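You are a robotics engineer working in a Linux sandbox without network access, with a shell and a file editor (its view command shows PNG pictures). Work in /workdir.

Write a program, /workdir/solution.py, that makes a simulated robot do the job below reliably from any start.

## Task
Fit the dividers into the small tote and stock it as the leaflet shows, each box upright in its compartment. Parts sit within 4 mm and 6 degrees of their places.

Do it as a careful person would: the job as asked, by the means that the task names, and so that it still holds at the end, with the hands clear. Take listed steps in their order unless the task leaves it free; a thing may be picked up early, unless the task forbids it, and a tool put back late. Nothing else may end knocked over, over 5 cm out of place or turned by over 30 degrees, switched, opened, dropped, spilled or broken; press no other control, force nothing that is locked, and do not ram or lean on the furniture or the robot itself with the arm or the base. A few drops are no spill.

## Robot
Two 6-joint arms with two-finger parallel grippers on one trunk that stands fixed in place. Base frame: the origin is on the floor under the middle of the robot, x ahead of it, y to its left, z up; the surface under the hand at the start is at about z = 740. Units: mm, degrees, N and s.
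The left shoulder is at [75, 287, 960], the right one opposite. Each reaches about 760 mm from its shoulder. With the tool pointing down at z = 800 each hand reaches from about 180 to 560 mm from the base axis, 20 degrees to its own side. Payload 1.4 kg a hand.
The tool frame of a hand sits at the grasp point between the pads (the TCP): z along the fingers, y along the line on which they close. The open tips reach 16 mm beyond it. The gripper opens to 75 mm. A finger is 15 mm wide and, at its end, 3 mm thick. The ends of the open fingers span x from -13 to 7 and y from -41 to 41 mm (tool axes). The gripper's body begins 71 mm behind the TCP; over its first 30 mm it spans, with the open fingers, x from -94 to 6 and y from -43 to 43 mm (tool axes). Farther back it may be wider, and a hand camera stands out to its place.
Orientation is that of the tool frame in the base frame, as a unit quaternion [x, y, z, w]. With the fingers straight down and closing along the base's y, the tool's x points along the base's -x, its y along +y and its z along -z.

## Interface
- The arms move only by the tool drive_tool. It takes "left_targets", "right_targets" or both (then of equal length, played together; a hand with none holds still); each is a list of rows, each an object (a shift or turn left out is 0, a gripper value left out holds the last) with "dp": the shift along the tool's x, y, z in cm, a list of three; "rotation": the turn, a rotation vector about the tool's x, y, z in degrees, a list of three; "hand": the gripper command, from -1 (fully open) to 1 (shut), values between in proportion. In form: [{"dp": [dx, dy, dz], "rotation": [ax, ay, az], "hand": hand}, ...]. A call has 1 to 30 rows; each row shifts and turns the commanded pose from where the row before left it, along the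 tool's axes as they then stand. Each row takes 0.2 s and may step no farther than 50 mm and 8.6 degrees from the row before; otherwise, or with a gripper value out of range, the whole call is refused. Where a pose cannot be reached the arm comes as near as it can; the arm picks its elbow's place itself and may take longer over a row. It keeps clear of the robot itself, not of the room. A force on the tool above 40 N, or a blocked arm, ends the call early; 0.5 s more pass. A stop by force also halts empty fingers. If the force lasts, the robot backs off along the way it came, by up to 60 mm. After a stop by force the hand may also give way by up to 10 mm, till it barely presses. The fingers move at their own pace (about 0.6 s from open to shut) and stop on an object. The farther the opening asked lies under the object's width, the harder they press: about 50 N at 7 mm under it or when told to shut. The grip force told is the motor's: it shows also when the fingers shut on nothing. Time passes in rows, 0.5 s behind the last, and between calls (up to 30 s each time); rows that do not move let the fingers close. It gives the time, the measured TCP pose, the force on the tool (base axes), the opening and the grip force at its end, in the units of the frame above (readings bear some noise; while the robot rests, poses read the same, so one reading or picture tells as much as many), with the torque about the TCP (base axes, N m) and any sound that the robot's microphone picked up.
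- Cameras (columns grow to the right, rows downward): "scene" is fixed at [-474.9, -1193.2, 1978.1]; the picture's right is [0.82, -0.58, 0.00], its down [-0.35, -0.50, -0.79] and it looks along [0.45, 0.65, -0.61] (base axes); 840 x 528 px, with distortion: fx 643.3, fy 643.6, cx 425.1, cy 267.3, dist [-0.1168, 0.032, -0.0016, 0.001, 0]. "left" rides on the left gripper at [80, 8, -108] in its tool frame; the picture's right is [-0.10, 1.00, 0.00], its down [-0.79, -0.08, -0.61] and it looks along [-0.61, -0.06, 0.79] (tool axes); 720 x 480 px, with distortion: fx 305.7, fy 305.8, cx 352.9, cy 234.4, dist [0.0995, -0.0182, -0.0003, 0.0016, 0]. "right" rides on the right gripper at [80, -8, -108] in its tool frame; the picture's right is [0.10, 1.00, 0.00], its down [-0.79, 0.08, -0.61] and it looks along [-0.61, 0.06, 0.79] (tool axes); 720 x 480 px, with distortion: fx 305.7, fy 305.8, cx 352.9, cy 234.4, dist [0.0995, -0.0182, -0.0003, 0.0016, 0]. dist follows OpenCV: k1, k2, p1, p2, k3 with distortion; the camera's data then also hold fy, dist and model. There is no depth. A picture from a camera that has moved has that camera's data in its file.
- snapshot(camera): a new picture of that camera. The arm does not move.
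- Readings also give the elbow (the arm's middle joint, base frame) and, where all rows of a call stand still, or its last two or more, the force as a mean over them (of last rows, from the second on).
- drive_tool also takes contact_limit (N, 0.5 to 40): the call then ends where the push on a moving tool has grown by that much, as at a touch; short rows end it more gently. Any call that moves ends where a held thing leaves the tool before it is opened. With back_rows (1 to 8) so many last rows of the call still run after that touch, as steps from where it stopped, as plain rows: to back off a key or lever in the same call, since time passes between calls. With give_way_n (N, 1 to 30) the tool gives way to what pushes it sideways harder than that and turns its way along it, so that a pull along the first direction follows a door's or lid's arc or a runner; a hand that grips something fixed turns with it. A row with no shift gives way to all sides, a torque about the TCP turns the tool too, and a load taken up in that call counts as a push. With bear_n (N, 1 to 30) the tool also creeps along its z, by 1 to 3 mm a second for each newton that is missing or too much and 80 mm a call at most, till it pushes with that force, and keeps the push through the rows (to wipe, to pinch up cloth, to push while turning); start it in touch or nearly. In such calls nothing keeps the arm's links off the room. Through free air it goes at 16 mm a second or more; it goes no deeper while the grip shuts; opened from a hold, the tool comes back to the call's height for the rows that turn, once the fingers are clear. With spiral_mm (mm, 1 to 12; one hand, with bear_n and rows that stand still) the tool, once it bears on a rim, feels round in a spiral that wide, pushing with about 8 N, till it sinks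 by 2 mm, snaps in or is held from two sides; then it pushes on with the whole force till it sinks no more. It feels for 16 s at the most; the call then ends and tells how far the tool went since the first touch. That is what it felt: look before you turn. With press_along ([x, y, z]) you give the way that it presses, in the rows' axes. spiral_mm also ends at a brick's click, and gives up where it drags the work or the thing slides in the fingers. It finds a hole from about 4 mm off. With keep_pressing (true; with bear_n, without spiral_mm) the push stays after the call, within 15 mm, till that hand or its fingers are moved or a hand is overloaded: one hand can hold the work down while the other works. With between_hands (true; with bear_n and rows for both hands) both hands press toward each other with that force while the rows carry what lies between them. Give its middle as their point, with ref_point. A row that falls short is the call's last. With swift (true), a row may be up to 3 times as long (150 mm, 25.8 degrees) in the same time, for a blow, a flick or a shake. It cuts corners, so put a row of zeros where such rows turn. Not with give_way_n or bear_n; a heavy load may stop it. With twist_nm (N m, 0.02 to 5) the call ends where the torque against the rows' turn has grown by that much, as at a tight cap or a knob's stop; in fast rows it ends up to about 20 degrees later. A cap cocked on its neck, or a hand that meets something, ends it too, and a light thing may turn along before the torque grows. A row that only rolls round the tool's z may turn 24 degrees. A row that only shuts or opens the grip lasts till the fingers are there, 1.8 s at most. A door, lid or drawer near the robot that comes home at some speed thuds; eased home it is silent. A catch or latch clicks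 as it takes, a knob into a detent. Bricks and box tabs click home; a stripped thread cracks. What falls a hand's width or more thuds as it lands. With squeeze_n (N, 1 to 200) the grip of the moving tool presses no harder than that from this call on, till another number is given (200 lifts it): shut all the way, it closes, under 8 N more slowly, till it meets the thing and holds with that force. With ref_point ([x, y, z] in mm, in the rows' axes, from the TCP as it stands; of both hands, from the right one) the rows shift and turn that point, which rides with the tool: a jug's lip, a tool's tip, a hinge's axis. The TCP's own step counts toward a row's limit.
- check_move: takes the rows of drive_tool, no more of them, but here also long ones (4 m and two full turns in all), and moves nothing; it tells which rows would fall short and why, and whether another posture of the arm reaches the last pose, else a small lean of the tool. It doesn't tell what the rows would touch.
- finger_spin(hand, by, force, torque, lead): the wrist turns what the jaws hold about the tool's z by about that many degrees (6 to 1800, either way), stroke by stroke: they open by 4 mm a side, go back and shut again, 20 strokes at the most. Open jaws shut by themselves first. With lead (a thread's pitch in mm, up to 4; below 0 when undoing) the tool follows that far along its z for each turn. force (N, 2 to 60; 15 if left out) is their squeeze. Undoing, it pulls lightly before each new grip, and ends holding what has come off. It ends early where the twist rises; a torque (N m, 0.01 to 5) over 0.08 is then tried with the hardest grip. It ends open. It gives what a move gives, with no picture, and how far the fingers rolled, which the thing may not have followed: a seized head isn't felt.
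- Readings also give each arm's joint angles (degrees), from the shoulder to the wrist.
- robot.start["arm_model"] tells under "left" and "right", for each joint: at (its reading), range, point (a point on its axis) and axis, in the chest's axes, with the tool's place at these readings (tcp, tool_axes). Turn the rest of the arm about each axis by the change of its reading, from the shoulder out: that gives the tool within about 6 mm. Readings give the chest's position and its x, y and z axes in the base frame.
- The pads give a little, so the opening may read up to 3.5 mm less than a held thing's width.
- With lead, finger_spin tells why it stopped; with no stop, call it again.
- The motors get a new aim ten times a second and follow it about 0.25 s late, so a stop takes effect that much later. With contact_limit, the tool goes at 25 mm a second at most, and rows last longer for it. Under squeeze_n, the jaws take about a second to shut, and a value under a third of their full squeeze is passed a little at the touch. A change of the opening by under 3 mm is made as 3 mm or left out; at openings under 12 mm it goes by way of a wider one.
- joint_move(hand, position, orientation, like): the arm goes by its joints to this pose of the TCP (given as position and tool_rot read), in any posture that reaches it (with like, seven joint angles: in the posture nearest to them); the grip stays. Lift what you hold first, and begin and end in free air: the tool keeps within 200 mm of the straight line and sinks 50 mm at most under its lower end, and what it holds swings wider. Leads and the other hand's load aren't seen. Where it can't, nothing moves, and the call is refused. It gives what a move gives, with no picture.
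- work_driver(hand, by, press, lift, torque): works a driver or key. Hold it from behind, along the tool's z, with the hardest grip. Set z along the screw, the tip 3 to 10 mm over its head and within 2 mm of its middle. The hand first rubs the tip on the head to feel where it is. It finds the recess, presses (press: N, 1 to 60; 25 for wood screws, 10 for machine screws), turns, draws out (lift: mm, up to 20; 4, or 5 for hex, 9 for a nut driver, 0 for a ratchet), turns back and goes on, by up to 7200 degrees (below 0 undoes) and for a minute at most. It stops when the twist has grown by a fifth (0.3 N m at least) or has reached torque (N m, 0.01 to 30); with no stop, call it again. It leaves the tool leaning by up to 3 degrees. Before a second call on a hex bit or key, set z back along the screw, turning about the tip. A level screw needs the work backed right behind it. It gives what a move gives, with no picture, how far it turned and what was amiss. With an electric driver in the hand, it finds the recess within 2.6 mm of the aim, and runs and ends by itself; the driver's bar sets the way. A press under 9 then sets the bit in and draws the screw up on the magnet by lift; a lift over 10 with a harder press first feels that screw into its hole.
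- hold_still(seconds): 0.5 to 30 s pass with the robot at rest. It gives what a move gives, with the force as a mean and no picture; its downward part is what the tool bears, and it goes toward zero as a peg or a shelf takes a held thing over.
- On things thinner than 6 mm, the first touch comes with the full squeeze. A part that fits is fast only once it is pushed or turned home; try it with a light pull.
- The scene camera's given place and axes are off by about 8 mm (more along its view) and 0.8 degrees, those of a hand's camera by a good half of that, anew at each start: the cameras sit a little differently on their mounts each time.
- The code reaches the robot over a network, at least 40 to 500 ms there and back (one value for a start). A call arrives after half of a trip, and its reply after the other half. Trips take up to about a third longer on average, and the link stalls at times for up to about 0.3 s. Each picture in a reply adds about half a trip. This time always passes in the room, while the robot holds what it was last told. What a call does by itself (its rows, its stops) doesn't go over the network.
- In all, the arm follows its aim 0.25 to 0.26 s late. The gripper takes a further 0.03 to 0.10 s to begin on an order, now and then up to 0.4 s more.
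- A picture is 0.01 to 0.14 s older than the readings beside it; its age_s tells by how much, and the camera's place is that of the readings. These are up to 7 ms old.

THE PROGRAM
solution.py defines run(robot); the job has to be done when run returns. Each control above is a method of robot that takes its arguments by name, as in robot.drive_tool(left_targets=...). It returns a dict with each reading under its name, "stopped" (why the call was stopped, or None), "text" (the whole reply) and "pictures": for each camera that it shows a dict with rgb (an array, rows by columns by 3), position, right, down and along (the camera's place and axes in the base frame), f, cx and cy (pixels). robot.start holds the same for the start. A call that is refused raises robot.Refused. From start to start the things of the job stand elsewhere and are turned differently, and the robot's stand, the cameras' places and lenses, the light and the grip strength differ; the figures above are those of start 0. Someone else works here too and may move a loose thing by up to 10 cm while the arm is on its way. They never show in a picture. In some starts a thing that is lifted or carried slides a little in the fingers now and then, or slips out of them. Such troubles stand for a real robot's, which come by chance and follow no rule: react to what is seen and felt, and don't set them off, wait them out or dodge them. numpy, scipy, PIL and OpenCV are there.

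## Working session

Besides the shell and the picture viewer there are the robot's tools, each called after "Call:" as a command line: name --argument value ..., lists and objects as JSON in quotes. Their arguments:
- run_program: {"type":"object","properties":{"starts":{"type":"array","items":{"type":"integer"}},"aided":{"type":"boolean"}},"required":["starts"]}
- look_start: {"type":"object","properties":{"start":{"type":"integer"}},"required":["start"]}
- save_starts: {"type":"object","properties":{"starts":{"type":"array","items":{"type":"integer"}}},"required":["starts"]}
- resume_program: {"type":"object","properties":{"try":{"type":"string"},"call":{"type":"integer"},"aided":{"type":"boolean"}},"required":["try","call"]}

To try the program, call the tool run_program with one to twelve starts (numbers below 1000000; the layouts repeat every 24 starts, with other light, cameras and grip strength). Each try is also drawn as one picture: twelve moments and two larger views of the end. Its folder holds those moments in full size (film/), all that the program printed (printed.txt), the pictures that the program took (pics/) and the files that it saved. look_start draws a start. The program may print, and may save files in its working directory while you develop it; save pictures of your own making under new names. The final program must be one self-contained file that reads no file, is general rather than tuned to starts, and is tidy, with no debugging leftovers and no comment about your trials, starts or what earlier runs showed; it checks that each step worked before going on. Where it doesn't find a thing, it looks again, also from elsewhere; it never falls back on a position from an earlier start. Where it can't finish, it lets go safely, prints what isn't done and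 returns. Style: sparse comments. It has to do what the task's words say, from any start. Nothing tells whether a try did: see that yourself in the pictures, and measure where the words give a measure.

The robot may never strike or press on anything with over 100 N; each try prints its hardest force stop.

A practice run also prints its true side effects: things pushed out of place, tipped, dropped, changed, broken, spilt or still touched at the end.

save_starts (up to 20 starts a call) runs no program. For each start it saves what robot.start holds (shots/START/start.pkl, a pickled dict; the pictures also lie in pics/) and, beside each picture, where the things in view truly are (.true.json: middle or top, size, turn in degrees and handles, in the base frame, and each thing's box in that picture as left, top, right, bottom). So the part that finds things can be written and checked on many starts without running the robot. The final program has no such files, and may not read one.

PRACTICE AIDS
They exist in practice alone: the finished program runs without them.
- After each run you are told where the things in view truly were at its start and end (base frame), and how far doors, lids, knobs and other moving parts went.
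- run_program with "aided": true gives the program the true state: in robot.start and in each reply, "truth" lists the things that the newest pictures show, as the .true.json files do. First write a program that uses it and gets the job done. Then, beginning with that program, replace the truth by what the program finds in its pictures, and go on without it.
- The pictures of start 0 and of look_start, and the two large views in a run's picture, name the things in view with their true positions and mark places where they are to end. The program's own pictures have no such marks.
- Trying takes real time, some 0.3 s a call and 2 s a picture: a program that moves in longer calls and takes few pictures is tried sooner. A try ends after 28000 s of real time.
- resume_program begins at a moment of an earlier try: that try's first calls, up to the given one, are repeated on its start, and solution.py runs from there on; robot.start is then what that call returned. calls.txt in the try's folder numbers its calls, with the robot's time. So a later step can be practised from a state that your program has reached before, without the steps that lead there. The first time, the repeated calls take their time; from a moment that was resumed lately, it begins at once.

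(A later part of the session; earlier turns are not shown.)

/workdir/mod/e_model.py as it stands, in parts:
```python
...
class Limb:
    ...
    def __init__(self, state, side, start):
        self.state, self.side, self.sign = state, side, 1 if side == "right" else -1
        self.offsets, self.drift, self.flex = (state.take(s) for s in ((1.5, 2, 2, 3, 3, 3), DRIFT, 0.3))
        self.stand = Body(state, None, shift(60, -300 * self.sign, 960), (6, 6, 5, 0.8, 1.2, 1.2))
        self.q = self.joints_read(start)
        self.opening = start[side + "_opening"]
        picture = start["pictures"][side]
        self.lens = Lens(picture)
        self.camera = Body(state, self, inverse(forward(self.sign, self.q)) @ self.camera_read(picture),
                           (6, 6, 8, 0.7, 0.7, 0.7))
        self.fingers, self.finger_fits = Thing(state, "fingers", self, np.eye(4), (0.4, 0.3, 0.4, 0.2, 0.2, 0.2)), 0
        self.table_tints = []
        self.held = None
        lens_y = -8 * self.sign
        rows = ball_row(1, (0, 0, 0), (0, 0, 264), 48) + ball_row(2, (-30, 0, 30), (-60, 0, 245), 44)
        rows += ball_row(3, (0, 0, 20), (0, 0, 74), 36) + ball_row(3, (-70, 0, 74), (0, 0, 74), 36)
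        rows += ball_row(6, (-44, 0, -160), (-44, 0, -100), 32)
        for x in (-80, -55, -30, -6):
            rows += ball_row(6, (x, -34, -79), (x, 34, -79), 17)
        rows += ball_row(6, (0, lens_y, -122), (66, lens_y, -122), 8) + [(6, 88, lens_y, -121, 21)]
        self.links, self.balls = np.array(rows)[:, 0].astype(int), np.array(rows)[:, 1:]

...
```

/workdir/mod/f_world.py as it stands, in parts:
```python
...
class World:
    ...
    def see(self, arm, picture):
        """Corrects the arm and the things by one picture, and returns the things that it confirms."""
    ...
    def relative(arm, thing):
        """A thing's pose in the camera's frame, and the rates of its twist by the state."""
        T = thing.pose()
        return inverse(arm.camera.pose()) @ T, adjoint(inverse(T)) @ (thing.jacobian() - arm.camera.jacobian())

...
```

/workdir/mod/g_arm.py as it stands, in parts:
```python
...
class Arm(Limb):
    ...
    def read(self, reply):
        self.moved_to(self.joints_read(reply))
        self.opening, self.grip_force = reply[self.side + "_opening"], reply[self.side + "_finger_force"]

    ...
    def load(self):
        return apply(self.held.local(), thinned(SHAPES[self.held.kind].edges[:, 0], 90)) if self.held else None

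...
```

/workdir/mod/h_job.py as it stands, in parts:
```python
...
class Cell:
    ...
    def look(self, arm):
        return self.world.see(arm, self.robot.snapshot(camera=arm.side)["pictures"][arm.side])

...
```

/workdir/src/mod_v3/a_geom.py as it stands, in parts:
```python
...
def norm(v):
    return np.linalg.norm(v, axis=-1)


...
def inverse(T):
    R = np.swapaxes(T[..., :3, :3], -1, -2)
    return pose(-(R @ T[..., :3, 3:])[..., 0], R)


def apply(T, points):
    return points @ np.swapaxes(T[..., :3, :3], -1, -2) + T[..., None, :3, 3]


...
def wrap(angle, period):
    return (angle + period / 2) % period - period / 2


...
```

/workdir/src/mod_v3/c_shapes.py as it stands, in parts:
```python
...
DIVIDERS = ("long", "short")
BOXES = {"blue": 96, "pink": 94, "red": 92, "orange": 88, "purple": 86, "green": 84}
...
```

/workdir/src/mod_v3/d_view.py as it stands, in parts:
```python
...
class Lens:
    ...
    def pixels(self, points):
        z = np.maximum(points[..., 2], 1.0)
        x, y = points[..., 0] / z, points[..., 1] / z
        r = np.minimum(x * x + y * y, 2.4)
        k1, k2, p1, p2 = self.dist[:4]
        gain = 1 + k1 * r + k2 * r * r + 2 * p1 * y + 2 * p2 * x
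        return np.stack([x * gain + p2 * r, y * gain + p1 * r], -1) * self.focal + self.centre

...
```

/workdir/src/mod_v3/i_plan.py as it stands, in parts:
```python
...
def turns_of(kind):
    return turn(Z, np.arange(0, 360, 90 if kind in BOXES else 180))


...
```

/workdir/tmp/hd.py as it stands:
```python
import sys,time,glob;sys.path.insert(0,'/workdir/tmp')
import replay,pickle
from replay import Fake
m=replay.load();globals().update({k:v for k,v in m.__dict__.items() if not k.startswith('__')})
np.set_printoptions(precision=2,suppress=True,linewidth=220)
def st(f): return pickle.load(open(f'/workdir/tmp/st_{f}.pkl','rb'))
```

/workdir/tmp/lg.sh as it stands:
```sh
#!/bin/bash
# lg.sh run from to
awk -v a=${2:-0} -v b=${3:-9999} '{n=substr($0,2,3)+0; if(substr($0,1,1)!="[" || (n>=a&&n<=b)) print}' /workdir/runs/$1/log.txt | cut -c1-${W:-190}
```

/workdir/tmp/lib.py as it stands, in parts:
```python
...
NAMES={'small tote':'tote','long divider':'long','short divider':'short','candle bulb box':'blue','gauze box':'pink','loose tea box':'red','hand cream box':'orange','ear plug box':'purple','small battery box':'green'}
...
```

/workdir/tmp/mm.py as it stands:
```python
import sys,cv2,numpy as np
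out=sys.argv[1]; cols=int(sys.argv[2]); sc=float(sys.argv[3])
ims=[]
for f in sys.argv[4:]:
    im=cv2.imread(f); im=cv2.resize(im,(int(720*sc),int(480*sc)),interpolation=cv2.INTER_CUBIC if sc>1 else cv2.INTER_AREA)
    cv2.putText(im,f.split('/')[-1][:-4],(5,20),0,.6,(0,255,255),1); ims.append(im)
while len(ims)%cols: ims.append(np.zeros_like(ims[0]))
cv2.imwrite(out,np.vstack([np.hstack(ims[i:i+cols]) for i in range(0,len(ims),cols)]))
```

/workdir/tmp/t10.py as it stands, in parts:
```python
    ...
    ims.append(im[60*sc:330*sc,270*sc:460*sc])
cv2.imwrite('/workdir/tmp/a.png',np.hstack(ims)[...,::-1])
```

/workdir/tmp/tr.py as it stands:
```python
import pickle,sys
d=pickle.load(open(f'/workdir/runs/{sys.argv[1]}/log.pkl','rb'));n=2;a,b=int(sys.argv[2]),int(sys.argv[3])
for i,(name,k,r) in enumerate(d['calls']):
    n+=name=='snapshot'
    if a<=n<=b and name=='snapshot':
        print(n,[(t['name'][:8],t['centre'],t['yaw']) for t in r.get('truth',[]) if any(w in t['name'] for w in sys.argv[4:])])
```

```bash
cd /workdir && cat > tmp/pic.py <<'E'
import pickle,sys,cv2,numpy as np
# pic.py run scale cols n[:x0,y0,x1,y1] ...
d=pickle.load(open(f'/workdir/runs/{sys.argv[1]}/log.pkl','rb'));sc=float(sys.argv[2]);cols=int(sys.argv[3])
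pics={};n=2
for name,k,r in d['calls']:
    if name=='snapshot': n+=1;pics[n]=r['pictures'][k['camera']]['rgb']
ims=[]
for a in sys.argv[4:]:
    n,*c=a.split(':');im=pics[int(n)]
    if c: x0,y0,x1,y1=map(int,c[0].split(','));im=im[y0:y1,x0:x1]
    im=cv2.resize(((im/255.)**.75*255).astype(np.uint8),None,fx=sc,fy=sc,interpolation=cv2.INTER_CUBIC if sc>1 else cv2.INTER_AREA);cv2.putText(im,n,(5,20),0,.6,(255,255,0),1);ims.append(im)
while len(ims)%cols: ims.append(ims[0]*0)
cv2.imwrite('/workdir/tmp/a.png',np.vstack([np.hstack(ims[i:i+cols]) for i in range(0,len(ims),cols)])[...,::-1])
E
python tmp/pic.py 015_start4 1 2 34 35 102 103; W=150 tmp/lg.sh 015_start2 60 145 | grep -v "review\| see " | grep -A200 "MOVE short" | tail -62
```

```text
[ 98] watch 0.62 [1 1 1 1 1 1 1 1 1 1]
[ 99] hold 2.1 [-12.99   0.2   23.8   -0.26 160.1   -0.17]
[101] steer 0.34 [0.19 0.2  0.27 0.07 0.23 0.2 ]
[101] ends (78, 7, -2) [ 0.3   0.51 -0.02  0.25 -0.2  -0.78]
[103] steer 0.86 [-1.93 -0.13 -1.35  0.15 -0.28  0.01]
[103] ends (67, 7, -2) [-1.51 -0.17  1.63 -1.44 -0.36  2.58]
[105] steer 1.02 [ 0.4   0.68  2.1  -0.29  0.23 -0.14]
[107] steer 1.37 [ 1.29  0.24  2.6  -0.2   0.27  0.1 ]
[107] ends (67, 7, 0.5) [ 0.4   0.48 -2.52  0.34  0.39 -3.43]
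[109] steer 2.48 [-6.23 -2.42 -6.13  0.51 -1.05  0.08]
[111] steer 2.48 [-6.87 -2.57 -5.14  0.57 -1.43 -0.15]
[111] ends (56, 0, 0) [-6.1  -3.02  5.12 -6.04 -3.18  9.92]
[113] steer 7.54 [-16.51  -3.5  -20.53   1.41  -2.71  -0.63]
[113] ends (36, 0, 0) [-11.27  -5.1   21.07 -11.05  -4.58  30.16]
[113] RETRY the short divider does not go into its slots
[114] hold 2.1 [-13.55   0.09  23.88  -0.29 160.38  -0.04]
[115] hold 2.1 [-13.65   0.12  24.07  -0.27 160.43  -0.09]
[115] watch 0.67 [1 1 1 1 1 1 1 1 1 1]
[116] hold 2.1 [-13.15   0.12  23.61  -0.29 160.32  -0.07]
[118] steer 3.64 [ 4.66 -0.15  5.49 -0.3   1.11  0.45]
[120] steer 0.36 [-0.6  -0.34 -0.08  0.05  0.1  -0.02]
[120] ends (78, 7, -2) [-0.41 -0.4   0.46 -0.43 -0.38  0.12]
[122] steer 0.9 [ 0.21  1.2  -0.31 -0.35  0.06 -0.04]
[122] ends (67, 7, -2) [0.39 1.27 0.28 0.37 1.79 0.08]
[124] steer 0.71 [-0.82  0.45 -1.31 -0.04  0.18  0.08]
[124] ends (67, 7, 0.5) [-0.02  0.6   1.77 -0.06  0.4   1.17]
[126] steer 2.5 [-6.83 -3.07 -5.03  0.42 -1.53 -0.02]
[128] steer 2.53 [-6.59 -2.05 -5.59  0.44 -1.35 -0.02]
[128] ends (56, 0, 0) [-5.59 -2.24  5.56 -5.53 -2.66 10.1 ]
[128] RETRY the short divider does not go into its slots
[129] hold 2.1 [-13.51   0.07  23.8   -0.28 160.17  -0.02]
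[130] hold 2.1 [-13.6    0.1   24.    -0.28 160.18  -0.09]
[130] watch 0.67 [1 1 1 1 1 1 1 1 1 1]
[131] hold 2.1 [-13.49   0.13  23.46  -0.24 160.1    0.  ]
[133] steer 2.27 [ 2.91  0.17  3.43 -0.09  0.69  0.27]
[135] steer 0.78 [ 0.64  0.37  1.69 -0.07  0.07  0.14]
[135] ends (78, 7, -2) [-0.03  0.64 -1.7  -0.04  0.26 -1.95]
[137] steer 0.61 [-0.61  0.89 -1.58 -0.06 -0.08  0.04]
[137] ends (67, 7, -2) [0.01 0.98 1.58 0.03 0.93 1.84]
[139] steer 0.22 [-0.27  0.2  -0.04 -0.11  0.22  0.03]
[139] ends (67, 7, 0.5) [-0.    0.29  0.44 -0.06  0.33 -0.28]
[141] steer 2.58 [-7.33 -2.95 -5.1   0.57 -1.58 -0.04]
[143] steer 2.48 [-6.71 -2.17 -5.44  0.44 -1.31 -0.16]
[143] ends (56, 0, 0) [-5.73 -2.6   5.52 -5.68 -2.57  9.91]
[145] steer 7.69 [-16.85  -2.72 -20.77   1.37  -2.85  -0.8 ]
[145] ends (36, 0, 0) [-11.67  -4.57  21.21 -11.43  -3.46  30.77]
[145] RETRY the short divider does not go into its slots
[145] MISHAP the short divider does not go into its slots
[145] Traceback (most recent call last):
  File "solution.py", line 1856, in run
    _run(_Recorder(robot))
    ~~~~^^^^^^^^^^^^^^^^^^
  File "solution.py", line 1768, in run
    Job(robot).do()
    ~~~~~~~~~~~~~^^
  File "solution.py", line 1752, in do
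    self.recover()
    ~~~~~~~~~~~~^^
  File "solution.py", line 1732, in recover
    raise RuntimeError("held")
RuntimeError: held
```

View /workdir/tmp/a.png

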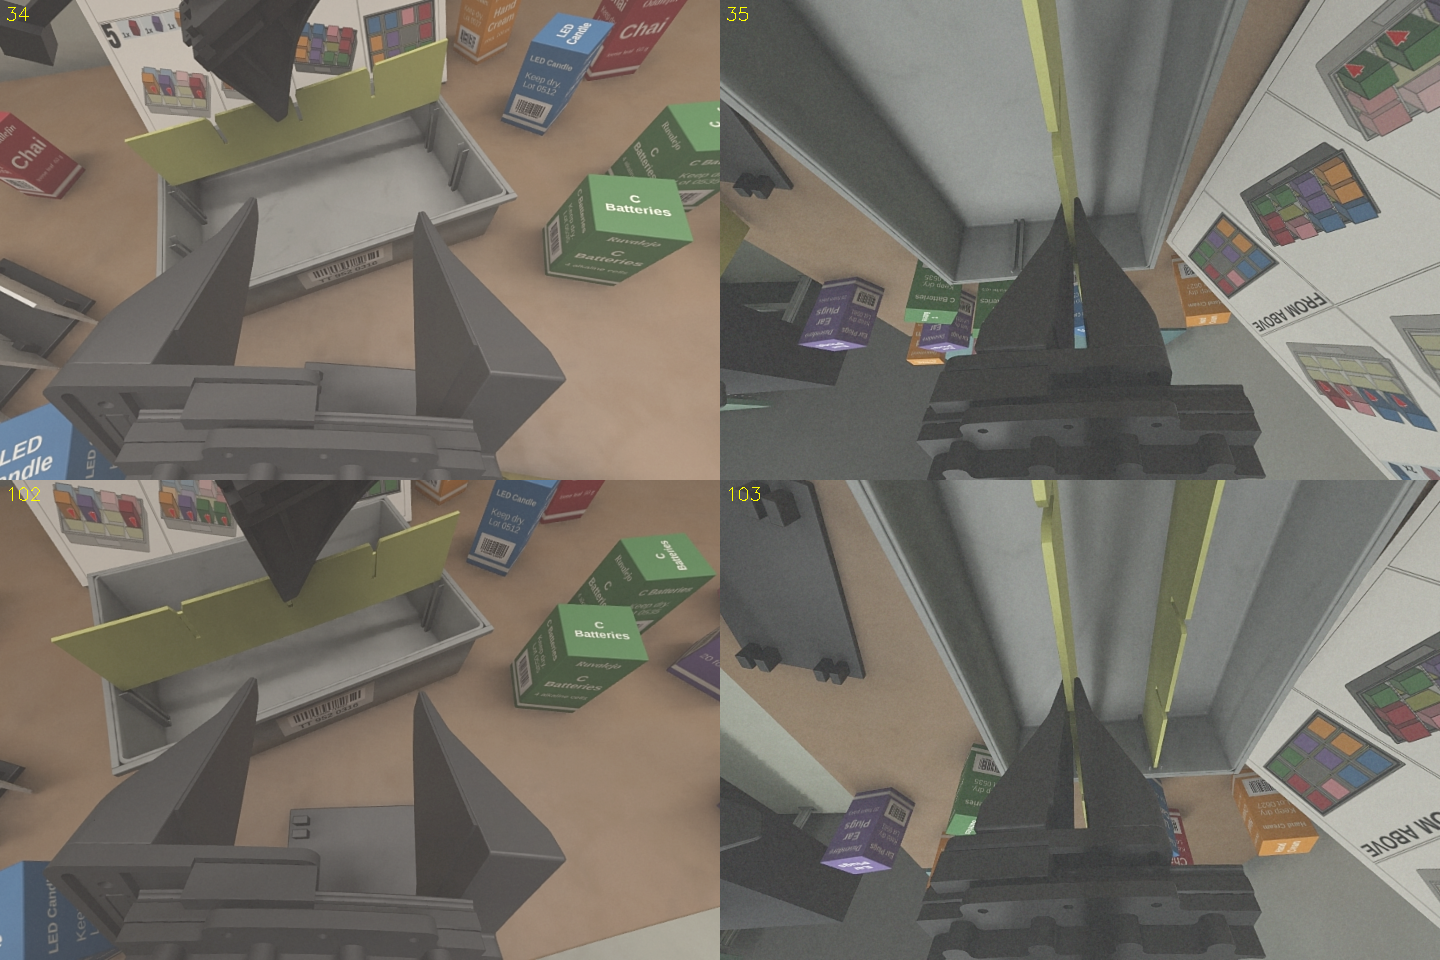

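```bash
cd /workdir && python tmp/pic.py 015_start4 6 2 34:400,80,520,210 55:400,80,520,210 55:110,130,230,260 102:50,130,170,260; python tmp/tr.py 015_start4 46 58 tote long
```

```text
46 [('small to', [488.0, 36.0, 775.0], -81.0), ('long div', [245.0, 18.0, 776.0], -103.0), ('long div', [521.0, 40.0, 853.0], -81.0)]
47 [('small to', [488.0, 36.0, 775.0], -81.0), ('long div', [245.0, 18.0, 776.0], -103.0), ('long div', [521.0, 40.0, 842.0], -81.0)]
48 [('small to', [488.0, 36.0, 775.0], -81.0), ('long div', [245.0, 18.0, 776.0], -103.0), ('long div', [522.0, 39.0, 844.0], -81.0)]
49 [('small to', [488.0, 36.0, 775.0], -81.0), ('long div', [245.0, 18.0, 776.0], -103.0), ('long div', [521.0, 41.0, 842.0], -81.0)]
50 [('small to', [488.0, 36.0, 775.0], -81.0), ('long div', [245.0, 18.0, 776.0], -103.0), ('long div', [521.0, 41.0, 842.0], -81.0)]
51 [('small to', [488.0, 36.0, 775.0], -81.0), ('long div', [245.0, 18.0, 776.0], -103.0), ('long div', [521.0, 43.0, 842.0], -81.0)]
52 [('small to', [488.0, 36.0, 775.0], -81.0), ('long div', [245.0, 18.0, 776.0], -103.0), ('long div', [521.0, 43.0, 842.0], -81.0)]
53 [('small to', [488.0, 36.0, 775.0], -81.0), ('long div', [245.0, 18.0, 776.0], -103.0), ('long div', [524.0, 41.0, 836.0], -81.0)]
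54 [('small to', [488.0, 36.0, 775.0], -81.0), ('long div', [245.0, 18.0, 776.0], -103.0), ('long div', [524.0, 41.0, 836.0], -81.0)]
55 [('small to', [488.0, 36.0, 775.0], -81.0), ('long div', [245.0, 18.0, 776.0], -103.0), ('long div', [524.0, 41.0, 836.0], -81.0)]
56 [('small to', [488.0, 36.0, 775.0], -81.0), ('long div', [245.0, 18.0, 776.0], -103.0), ('long div', [525.0, 41.0, 836.0], -81.0)]
57 [('small to', [488.0, 36.0, 775.0], -81.0), ('long div', [245.0, 18.0, 776.0], -103.0), ('long div', [524.0, 41.0, 836.0], -81.0)]
58 [('small to', [488.0, 36.0, 775.0], -81.0), ('long div', [245.0, 18.0, 776.0], -103.0), ('long div', [524.0, 41.0, 836.0], -81.0)]
```

View /workdir/tmp/a.png

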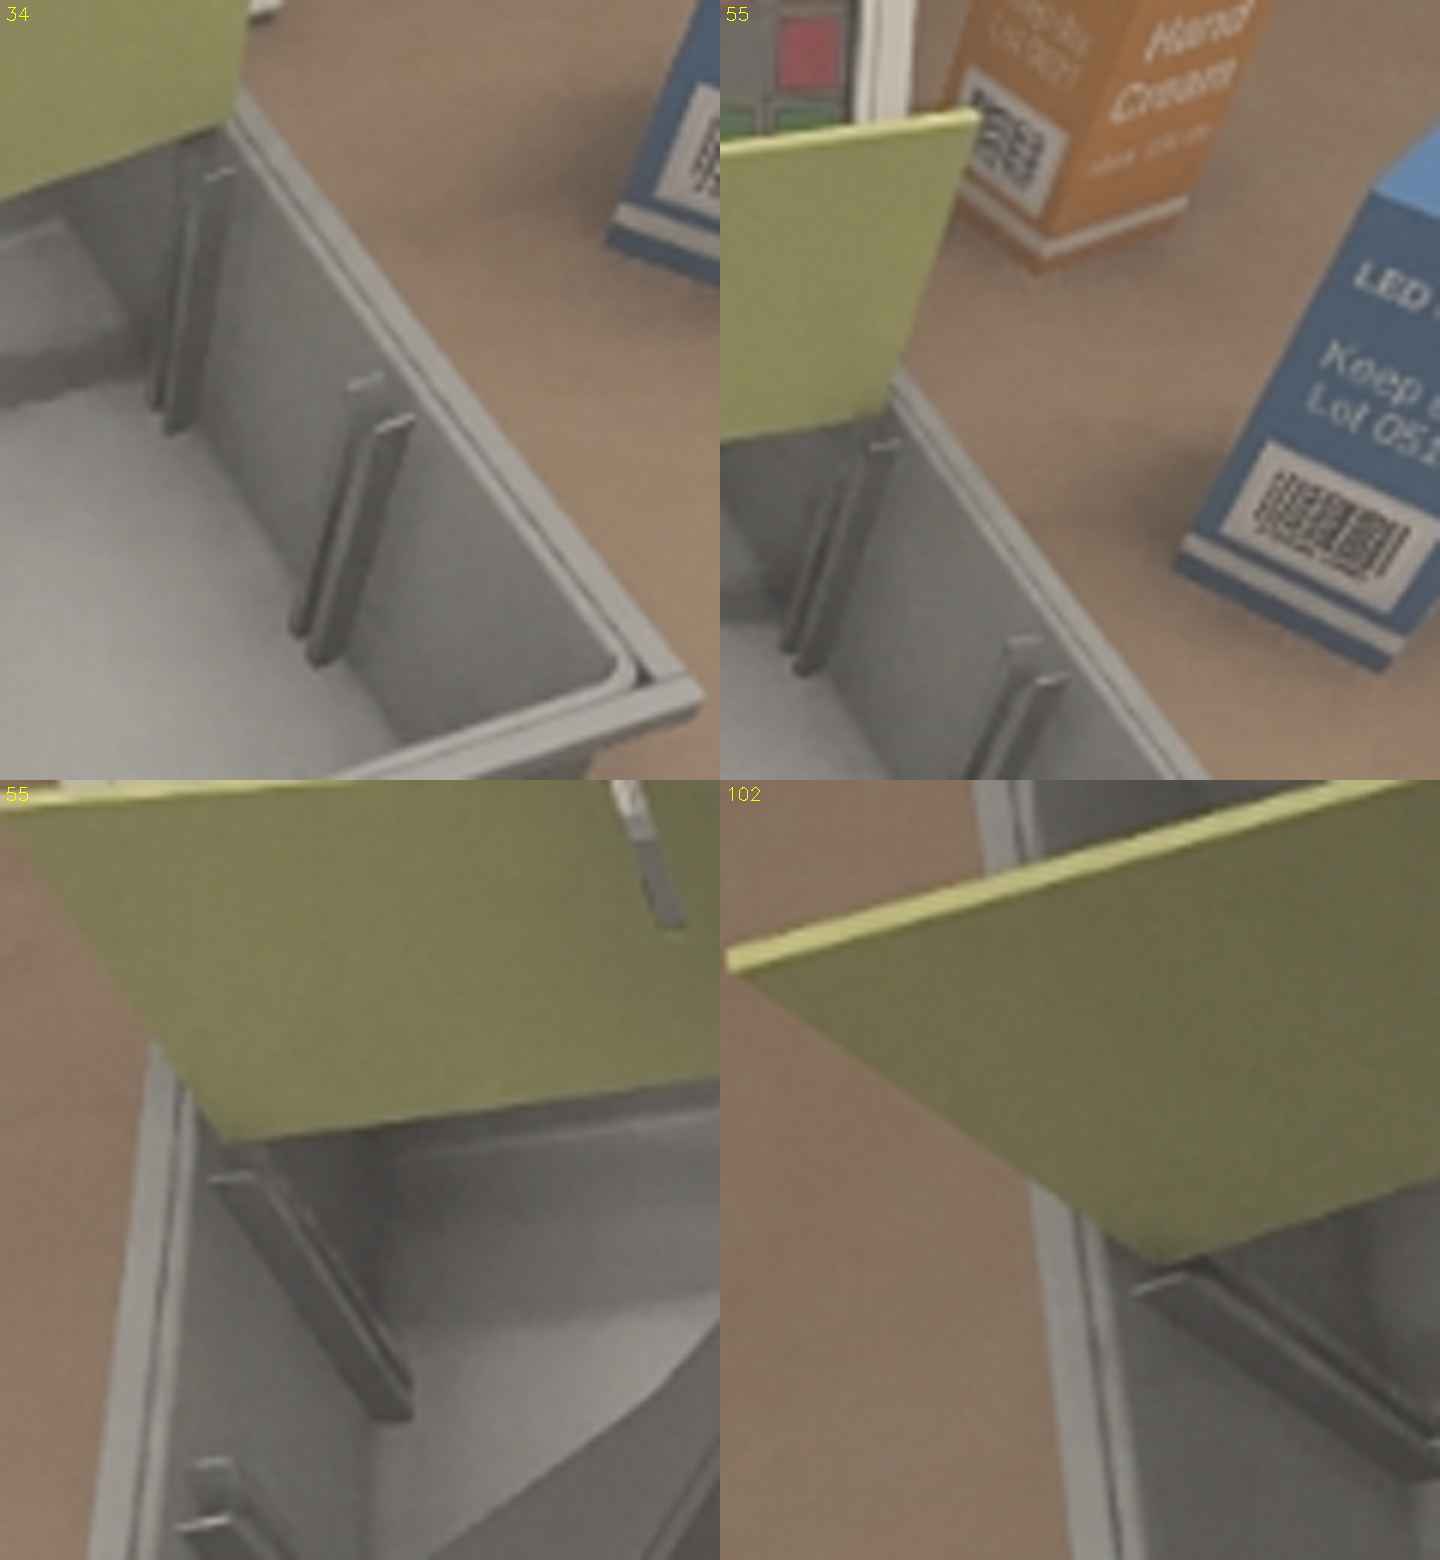

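```bash
cd /workdir && W=170 tmp/lg.sh 015_start11 0 400 | grep -E "MOVE|CORRECT|MISHAP|RETRY|SET|DRAG|down|review tote.*True" | tail -62; W=170 tmp/lg.sh 015_start9 0 400 | grep -E "MOVE|CORRECT|MISHAP|RETRY|SET|DRAG|forget" | head; W=170 tmp/lg.sh 015_start19 0 400 | grep -E "MISHAP|RETRY|forget"
```

```text
[ 91]         review tote 0.83 0.31 310 0.97 0.93 [0.  3.7 0.  0.  0.  0. ] True
[ 92]         review tote 0.64 0.2 98 0.92 0.88 [-0.1 -4.3  0.   0.   0.   0.3] True
[ 96] MOVE short left 8.28 [  -5.      0.     22.1  -162.47    0.     77.49] [443.21 241.51 776.  ] [510.13 -94.99 774.08]
[ 97] MISHAP the short divider is not where it was
[ 98] MOVE short left 7.59 [  -5.      0.     22.1  -162.47    0.     77.49] [485.52 235.72 776.  ] [509.74 -95.07 774.08]
[ 99]         review tote 0.63 0.32 221 0.91 0.9 [ 0.8  2.5  0.   0.   0.  -0. ] True
[122] MOVE short left 2.26 [ -2.     0.    23.99   0.   150.     0.  ] [529.46 229.11 776.  ] [499.13 -19.73 774.02]
[136]         review tote 0.63 0.37 115 0.76 0.59 [0.  0.1 0.  0.  0.  0. ] True
[144] MOVE pink right 22.73 [ -0.    -6.    36.78 -87.26  87.26  55.59] [ 775.1  -330.58  786.93] [ 360. -260.  787.]
[148] MISHAP the pink box is not where it was
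[149] MOVE pink right 22.44 [ -0.    -6.    36.78 -87.26  87.26  55.59] [ 779.26 -333.86  786.93] [ 300. -240.  787.]
[159] down [ 0.1  -0.7   0.78 -0.18 -0.21  0.08]
[160] SET [ 0.4  -0.65  0.    0.    0.    0.  ]
[160] MOVE red right 5.43 [  0.     0.    39.99   0.   150.     0.  ] [ 444.4  -305.81  785.81] [ 589.9  -193.84  790.16]
[169] down [ 0.35 -0.77 -0.08 -0.03 -0.16  0.04]
[170] SET [-0.95 -0.41 -0.71 -0.07 -0.02 -0.03]
[170] MOVE blue left 4.78 [  0.     0.    41.59 106.02 106.02 -35.47] [599.11 262.29 787.72] [557.82  26.7  791.99]
[180] down [ 1.   -0.31  1.47 -0.17 -0.19  0.07]
[181] SET [ 1.44 -1.   -1.    0.08 -0.03  0.52]
[181] MOVE blue right 3.42 [  0.     0.    41.59 106.02 106.02 -35.47] [ 562.95 -588.99  787.99] [568.78 -46.72 792.05]
[191] down [ 1.15  0.46 -0.18 -0.03 -0.26 -0.08]
[192] SET [ 0.59  0.74 -1.05 -0.1  -0.25 -0.08]
[192] MOVE pink right 2.25 [  0.     0.    40.99   0.   150.     0.  ] [ 300.34 -240.02  787.  ] [ 578.87 -120.46  791.11]
[200] down [ 0.3   0.12  1.23  0.   -0.14 -0.04]
[201] SET [ 0.53 -0.11 -0.8  -0.11 -0.11 -0.47]
[201] MOVE red right 8.17 [   0.      0.     38.96 -166.89    0.     67.43] [345.   240.92 786.02] [ 524.54 -203.28  790.16]
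[210] down [ 0.86  0.26  0.04  0.06 -0.17 -0.06]
[211] SET [ 0.07  0.85 -0.47 -0.02 -0.25  0.36]
[211] MOVE orange right 7.09 [  -6.      0.     38.15   -0.   -160.     -0.  ] [ 313.32 -380.47  784.  ] [492.6   17.   787.99]
[221] down [ 0.04 -2.12  1.66 -0.09  0.26  0.14]
[222] SET [-0.74 -2.16 -0.39 -0.01 -0.08 -0.  ]
[222] MOVE blue left 4.75 [  0.     0.    41.59   0.   143.     0.  ] [541.71  41.96 790.95] [557.91  26.52 792.  ]
[223] MISHAP the blue box is not where it was
[225] MOVE purple right 3.71 [  0.     0.    37.15   0.   160.     0.  ] [ 554.47 -419.03  782.92] [503.7  -56.18 787.05]
[233] down [ 0.29  0.32 -0.17  0.07  0.01 -0.05]
[234] SET [-0.95  0.44 -0.73 -0.06  0.01  0.17]
[235] CORRECT blue 4.8 [ 2.41 -1.26 -0.98 -0.1  -0.06  0.84]
[240] down [-0.09 -0.36  1.17  0.02 -0.08 -0.11]
[241] SET [ 0.18 -0.04 -0.72  0.07  0.13 -0.01]
[242] CORRECT blue 3.42 [-5.25 -0.   -1.04 -0.23 -0.25 -0.08]
[243] MISHAP the blue box is not where it was
[245] CORRECT blue 3.42 [ 4.9   0.2  -1.   -0.23 -0.25 -0.34]
[251] down [ 1.19  0.61  1.2   0.16 -0.22  0.14]
[252] SET [ 0.76  1.91 -0.92 -0.   -0.07  0.11]
[253] CORRECT orange 9.5 [-2.28  1.2  -0.73 -0.19  0.06 -0.05]
[258] down [ 0.18  0.14  0.43  0.14 -0.17  0.05]
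[259] SET [-0.31  0.09 -0.62 -0.08 -0.13  0.2 ]
[260] CORRECT orange 8.7 [-5.29 -1.17 -0.67 -0.26 -0.08  0.09]
[266] down [-0.04  0.46  1.81  0.01 -0.14 -0.06]
[267] SET [ 1.2   0.03 -0.47 -0.09 -0.07 -0.12]
[267] MOVE green right 15.94 [  0.     0.    31.78 -87.26  87.26  55.59] [ 733.43 -445.8   782.11] [ 448.9  -138.83  786.1 ]
[278] down [ 1.12  0.96  1.06  0.08 -0.3   0.07]
[279] SET [ 0.01  0.19 -0.43 -0.02 -0.51  0.1 ]
[279] MOVE orange right 6.39 [  0.     0.    38.15   0.   160.     0.  ] [ 576.63 -316.31  783.99] [427.75   7.66 787.98]
[287] down [-0.73 -0.5   1.25  0.09 -0.09 -0.08]
[288] SET [-0.2  -0.62 -0.49 -0.03 -0.09 -0.14]
[288] MOVE green right 5.4 [  0.   0.  35.   0. 180.   0.] [ 442.59 -547.54  781.99] [ 459.63 -212.68  786.15]
[296] down [-0.65  0.    1.46 -0.1  -0.01  0.16]
[297] SET [-0.3   0.07 -0.44 -0.04  0.07  0.13]
[297] MOVE purple right 3.06 [  0.     0.    36.81   0.   170.     0.  ] [ 354.9  -466.94  782.98] [438.56 -65.69 787.04]
[306] down [ 0.76  0.24 -0.97 -0.04 -0.15  0.01]
[307] SET [ 0.15  0.03 -0.59 -0.02  0.07  0.01]
[ 22] MOVE long right 4.11 [ -4.     0.    23.81 179.32  -0.    15.69] [344.37 -53.55 776.01] [ 532.6  -119.78  774.06]
[ 24] MISHAP the long divider is not seen at its place
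[ 26] MOVE long right 2.52 [  10.     -0.     23.99 -173.87    0.     46.59] [347.16 -48.07 776.01] [ 532.51 -118.7   774.08]
[ 54] MOVE long right 0.65 [  -4.      0.     23.81 -179.32    0.     15.69] [302.15 -47.81 776.01] [ 466.01 -117.16  774.09]
[ 76] DRAG short left 4.78 [ -2.     0.    23.81   0.   170.     0.  ] [527.63 212.48 776.  ]
[ 80] MOVE short left 11.55 [ -2.     0.    23.59   0.   143.     0.  ] [527.86 209.71 775.99] [497.6  -41.87 774.15]
[106] MOVE short left 19.76 [-58.     0.    22.96   0.   136.     0.  ] [568.32 226.75 775.91] [ 498.61 -116.02  774.09]
[138] MISHAP no way is found to fill the place of a short one
[138] MISHAP no way is found to fill the place of a short one
[138] MISHAP no way is found to fill the place of a short one
[ 51]         forget long [291. 101. 776.] 0.06 32 0.0
[ 52] MISHAP the long divider is not where it was
[ 79]         forget short [595. 356. 776.] 0.03 23 0.0
[108]         forget short [467. 340. 776.] 0.09 20 0.0
[156] MISHAP the blue box is not where it was
[206] MISHAP no way is found to fill the place of a pink one
[206] MISHAP no way is found to fill the place of a pink one
[206] MISHAP no way is found to fill the place of a pink one
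[206] MISHAP no way is found to fill the place of a pink one
```

```bash
cd /workdir && cat > tmp/moved.py <<'E'
"""prints whenever a thing not held truly moved"""
import sys,pickle
exec(open('/workdir/tmp/lib.py').read().split('def overlay')[0])
d=pickle.load(open(f'/workdir/runs/{sys.argv[1]}/log.pkl','rb'));n=2;last={};a,b=(int(sys.argv[2]),int(sys.argv[3])) if len(sys.argv)>2 else (0,999)
known=[]
for name,k,r in d['calls']:
    if name!='snapshot': continue
    n+=1
    for t in r.get('truth',[]):
        c=np.array(t['centre']);kind=NAMES[t['name']]
        if c[2]>796 : continue
        near=[e for e in known if e[0]==kind and norm(e[1]-c)<(20 if kind in DIVIDERS else 35)]
        if not near: known.append([kind,c,t['yaw'],n]);continue
        e=min(near,key=lambda e:norm(e[1]-c))
        if norm((e[1]-c)[:2])>1.5 or abs(wrap(e[2]-t['yaw'],90))>1.5:
            if a<=n<=b: print(f'{e[3]}..{n}',kind,c,c-e[1],wrap(t['yaw']-e[2],90),t['tilt'])
            e[1],e[2]=c,t['yaw']
        e[3]=n
E
python tmp/moved.py 015_start11; W=170 tmp/lg.sh 015_start11 218 224 | grep -v "False"; W=170 tmp/lg.sh 015_start11 307 310 | grep -v "False\|FINAL"
```

```text
29..30 tote [513. -88. 775.] [-2.  0.  0.] 0.0 0
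90..91 tote [511. -89. 775.] [-2. -1.  0.] 0.0 0
92..93 long [478. -94. 774.] [ -2.   0. -13.] 0.0 0
159..160 pink [ 303. -239.  787.] [ 2.  0. -5.] 0.0 0
210..211 red [ 527. -198.  790.] [ 2.  1. -5.] 0.0 0
221..222 blue [574. -41. 792.] [4. 1. 0.] -1.0 0
221..222 orange [491.  22. 788.] [-3.  1. -5.] 0.0 0
238..239 blue [556.  32. 794.] [-4.  2.  2.] 0.0 1
240..241 blue [559.  31. 792.] [ 3. -1. -2.] 0.0 0
248..249 blue [566. -44. 793.] [-8. -3.  1.] 1.0 1
249..250 blue [568. -44. 795.] [2. 0. 2.] 0.0 2
250..252 blue [570. -40. 792.] [ 2.  4. -3.] 0.0 0
256..257 orange [488.  21. 790.] [-3. -1.  2.] 0.0 1
258..259 orange [488.  19. 788.] [ 0. -2. -2.] 0.0 0
264..265 orange [488.  16. 792.] [ 0. -3.  4.] -1.0 0
265..266 orange [489.  14. 793.] [ 1. -2.  1.] 1.0 1
306..307 purple [440. -62. 787.] [ 2.  2. -4.] 0.0 0
[218]   see r 1.2 lon0.95 lon0.96 ora*0.96 sho1.00 sho0.88 lea1.00 tot0.57 blu0.70
[218] steer 0.69 [ 0.57 -1.14 -2.    0.13  0.02 -0.03]
[219]   see r 1.2 lon1.00 lon0.95 ora*0.96 sho0.25 sho0.83 lea1.00 tot0.55 blu0.76
[219] steer 0.69 [ 1.45  0.84 -2.45 -0.42  0.26 -0.16]
[220]   see r 1.8 lon0.00 lon0.67 ora*0.96 sho0.33 sho0.88 lea1.00 tot0.57 blu0.71
[220] steer 1.52 [ 1.2   0.29 -3.6  -0.16 -0.11 -0.02]
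[221]   see r 1.8 lon0.00 lon0.64 ora*0.87 sho0.08 sho0.88 tot0.64 blu0.71 lea1.00
[221] steer 0.78 [-1.21 -0.05  1.63 -0.01 -0.08 -0.08]
[221] down [ 0.04 -2.12  1.66 -0.09  0.26  0.14]
[222]   see r 1.9 lon0.98 lon0.95 ora0.79 sho0.71 blu0.08 sho0.96 blu0.86 lea1.00 tot0.57
[222]         review blue 0.47 0.08 66 0.86 0.64 [-15.   19.3   0.    0.    0.   -0.3] True
[222] SET [-0.74 -2.16 -0.39 -0.01 -0.08 -0.  ]
[222] MOVE blue left 4.75 [  0.     0.    41.59   0.   143.     0.  ] [541.71  41.96 790.95] [557.91  26.52 792.  ]
[223]   see l 1.5 lon0.92 ora0.96 sho1.00 blu0.16 sho0.12 pin0.97 blu0.89 lea1.00 tot0.25
[223]         review blue 0.3 0.2 50 0.89 0.83 [ 15.9 -18.7   0.    0.    0.    0.3] True
[223] MISHAP the blue box is not where it was
[224]   see r 0.9 lon0.77 lon0.94 ora0.98 sho0.84 blu0.51 sho0.90 pin1.00 red0.94 blu0.59 lea1.00 tot0.84
[307]   see r 1.3 pur0.91 pur0.96 gre0.74 lon0.79 lon0.76 ora0.77 sho1.00 sho0.89 blu0.96 gre0.72 sho0.95 ora0.80 blu0.72 red0.84 red0.82 tot0.92
[307] SET [ 0.15  0.03 -0.59 -0.02  0.07  0.01]
[308]   see r 0.6 pur0.93 pur0.83 gre0.78 lon1.00 lon0.98 ora0.92 sho1.00 sho0.88 blu0.84 gre0.88 ora0.90 pin0.94 blu0.89 lea1.00 red0.82 red0.85 tot1.00
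[309]   see l 0.8 pur0.80 pur0.50 gre0.84 lon0.90 lon0.87 ora0.94 sho0.84 sho0.98 blu0.79 gre0.58 sho0.78 ora0.95 pin0.89 blu0.85 lea1.00 red0.82 red0.83 tot0.97
```

```bash
cd /workdir && W=190 tmp/lg.sh 015_start11 259 268 | grep -v "False"; r=runs/015_start11; python tmp/mm.py tmp/a.png 2 1 $r/v220.jpg $r/v249.jpg $r/v263.jpg $r/v266.jpg
```

```text
[259]   see l 1.0 pur0.94 gre0.85 lon1.00 lon0.97 ora0.95 sho0.94 sho0.96 blu0.79 sho0.83 ora0.98 pin0.88 red0.81 red0.93 blu0.78 lea1.00 tot0.71
[259] SET [-0.31  0.09 -0.62 -0.08 -0.13  0.2 ]
[260]   see l 0.9 pur0.91 lon0.84 lon0.91 ora0.76 sho0.84 sho0.94 blu0.65 sho0.88 pin0.79 red0.74 blu0.58 tot0.76
[260] CORRECT orange 8.7 [-5.29 -1.17 -0.67 -0.26 -0.08  0.09]
[261]   see l 0.9 pur0.96 gre0.87 lon0.92 lon0.97 ora0.91 sho0.94 sho0.96 blu0.79 sho0.84 ora0.95 pin0.79 red0.77 red0.89 blu0.76 lea1.00 tot0.75
[262]   see l 1.7 pur0.98 gre0.83 lon1.00 lon0.98 ora0.98 sho0.88 sho1.00 blu0.81 sho0.86 ora0.98 pin0.88 red0.78 red0.96 blu0.77 lea1.00 tot0.63
[263]   see l 2.0 pur0.98 gre0.86 lon1.00 lon0.97 ora0.90 sho0.94 sho1.00 ora1.00 pin0.82 red0.77 red0.83 blu0.74 lea1.00 tot0.56
[263] steer 0.59 [-1.37 -1.06 -0.37  0.2  -0.01 -0.12]
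[263] grip 51.1
[264]   see l 1.6 pur0.97 gre0.78 lon0.97 lon0.98 ora*0.97 sho0.80 ora1.00 red0.85 blu0.68 lea1.00 tot0.56
[264] steer 1.99 [ 3.36 -1.49  2.38  0.43  1.37 -0.6 ]
[265]   see l 1.5 pur0.93 gre0.72 lon1.00 lon0.98 ora*0.87 blu1.00 sho0.81 ora0.96 red0.83 blu0.70 lea1.00 tot0.53
[265] steer 1.3 [ 0.92 -1.55  1.8   0.21  0.53 -0.08]
[266]   see l 1.8 pur1.00 gre0.86 lon0.97 lon0.98 ora*0.88 blu1.00 sho0.82 ora1.00 red0.85 blu0.80 lea1.00 tot0.54
[266] steer 1.06 [-0.8  -1.17  1.26  0.26  0.07 -0.18]
[266] down [-0.04  0.46  1.81  0.01 -0.14 -0.06]
[267]   see l 1.2 pur0.87 gre0.85 lon1.00 lon0.96 ora0.91 sho0.98 sho0.93 blu0.70 sho0.85 ora0.93 pin0.88 red0.71 red0.93 blu0.81 lea1.00 tot0.83
[267] SET [ 1.2   0.03 -0.47 -0.09 -0.07 -0.12]
[267] MOVE green right 15.94 [  0.     0.    31.78 -87.26  87.26  55.59] [ 733.43 -445.8   782.11] [ 448.9  -138.83  786.1 ]
[268]   see r 0.2 gre0.94 lea1.00
```

View /workdir/tmp/a.png

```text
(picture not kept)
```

```bash
cd /workdir && export OMP_NUM_THREADS=1 && (python tmp/replay.py 015_start11 91 92 99 217 218 219 220 221 222 254 255 256 261 262 263 264 266 > tmp/r1.txt 2>&1 &) ; cat > tmp/t11.py <<'E'
exec(open('/workdir/tmp/hd.py').read())
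def rect(v,T,origin,u,w,nu,nw,sc=4):
    P=np.array(origin)+np.arange(nw*sc)[:,None,None]/sc*np.array(w)+np.arange(nu*sc)[None,:,None]/sc*np.array(u)
    uv=v.lens.pixels(apply(T,P.reshape(-1,3))).reshape(nw*sc,nu*sc,2).astype(np.float32)
    return np.clip(cv2.remap(v.rgb,uv,None,cv2.INTER_CUBIC),0,255).astype(np.uint8)
ims=[]
for n in ('014_start0_16','014_start0_50','014_start0_53','014_start22_160','014_start22_238'):
    job,arm,pic=st(n)
    for t in job.world.things: t.misses=0
    w=job.world;ag=w.see(arm,pic);v=w.view
    for t,s in ag.items():
        T=w.relative(arm,t)[0]
        if t.kind in BOXES and s>.85 and not t.parent and norm(T[:3,3])<400:
            for R in turns_of(t.kind):
                U=T@R;e=inverse(U)[:3,3]
                if (e[0]-26)/norm(e)>.45:
                    h=t.shape.half[2];im=rect(v,U,(26,-30,h+4),Y,-Z,60,110);
                    for z in (0,5,10): cv2.line(im,(0,int((2*h+4-z)*4)),(14,int((2*h+4-z)*4)),(255,255,0))
                    ims.append(im)
                    g=im[:,40:200].min(2).mean(1);k=int((2*h+4)*4);seg=g[k-60:k];print(t.kind,(60-np.argmax(seg))/4,round(norm(T[:3,3])))
ims=ims[:12]
while len(ims)%6: ims.append(ims[0]*0)
cv2.imwrite('/workdir/tmp/a.png',np.vstack([np.hstack(ims[i:i+6]) for i in range(0,len(ims),6)])[...,::-1])
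E
python tmp/t11.py
```

```text
orange 15.0 379
```

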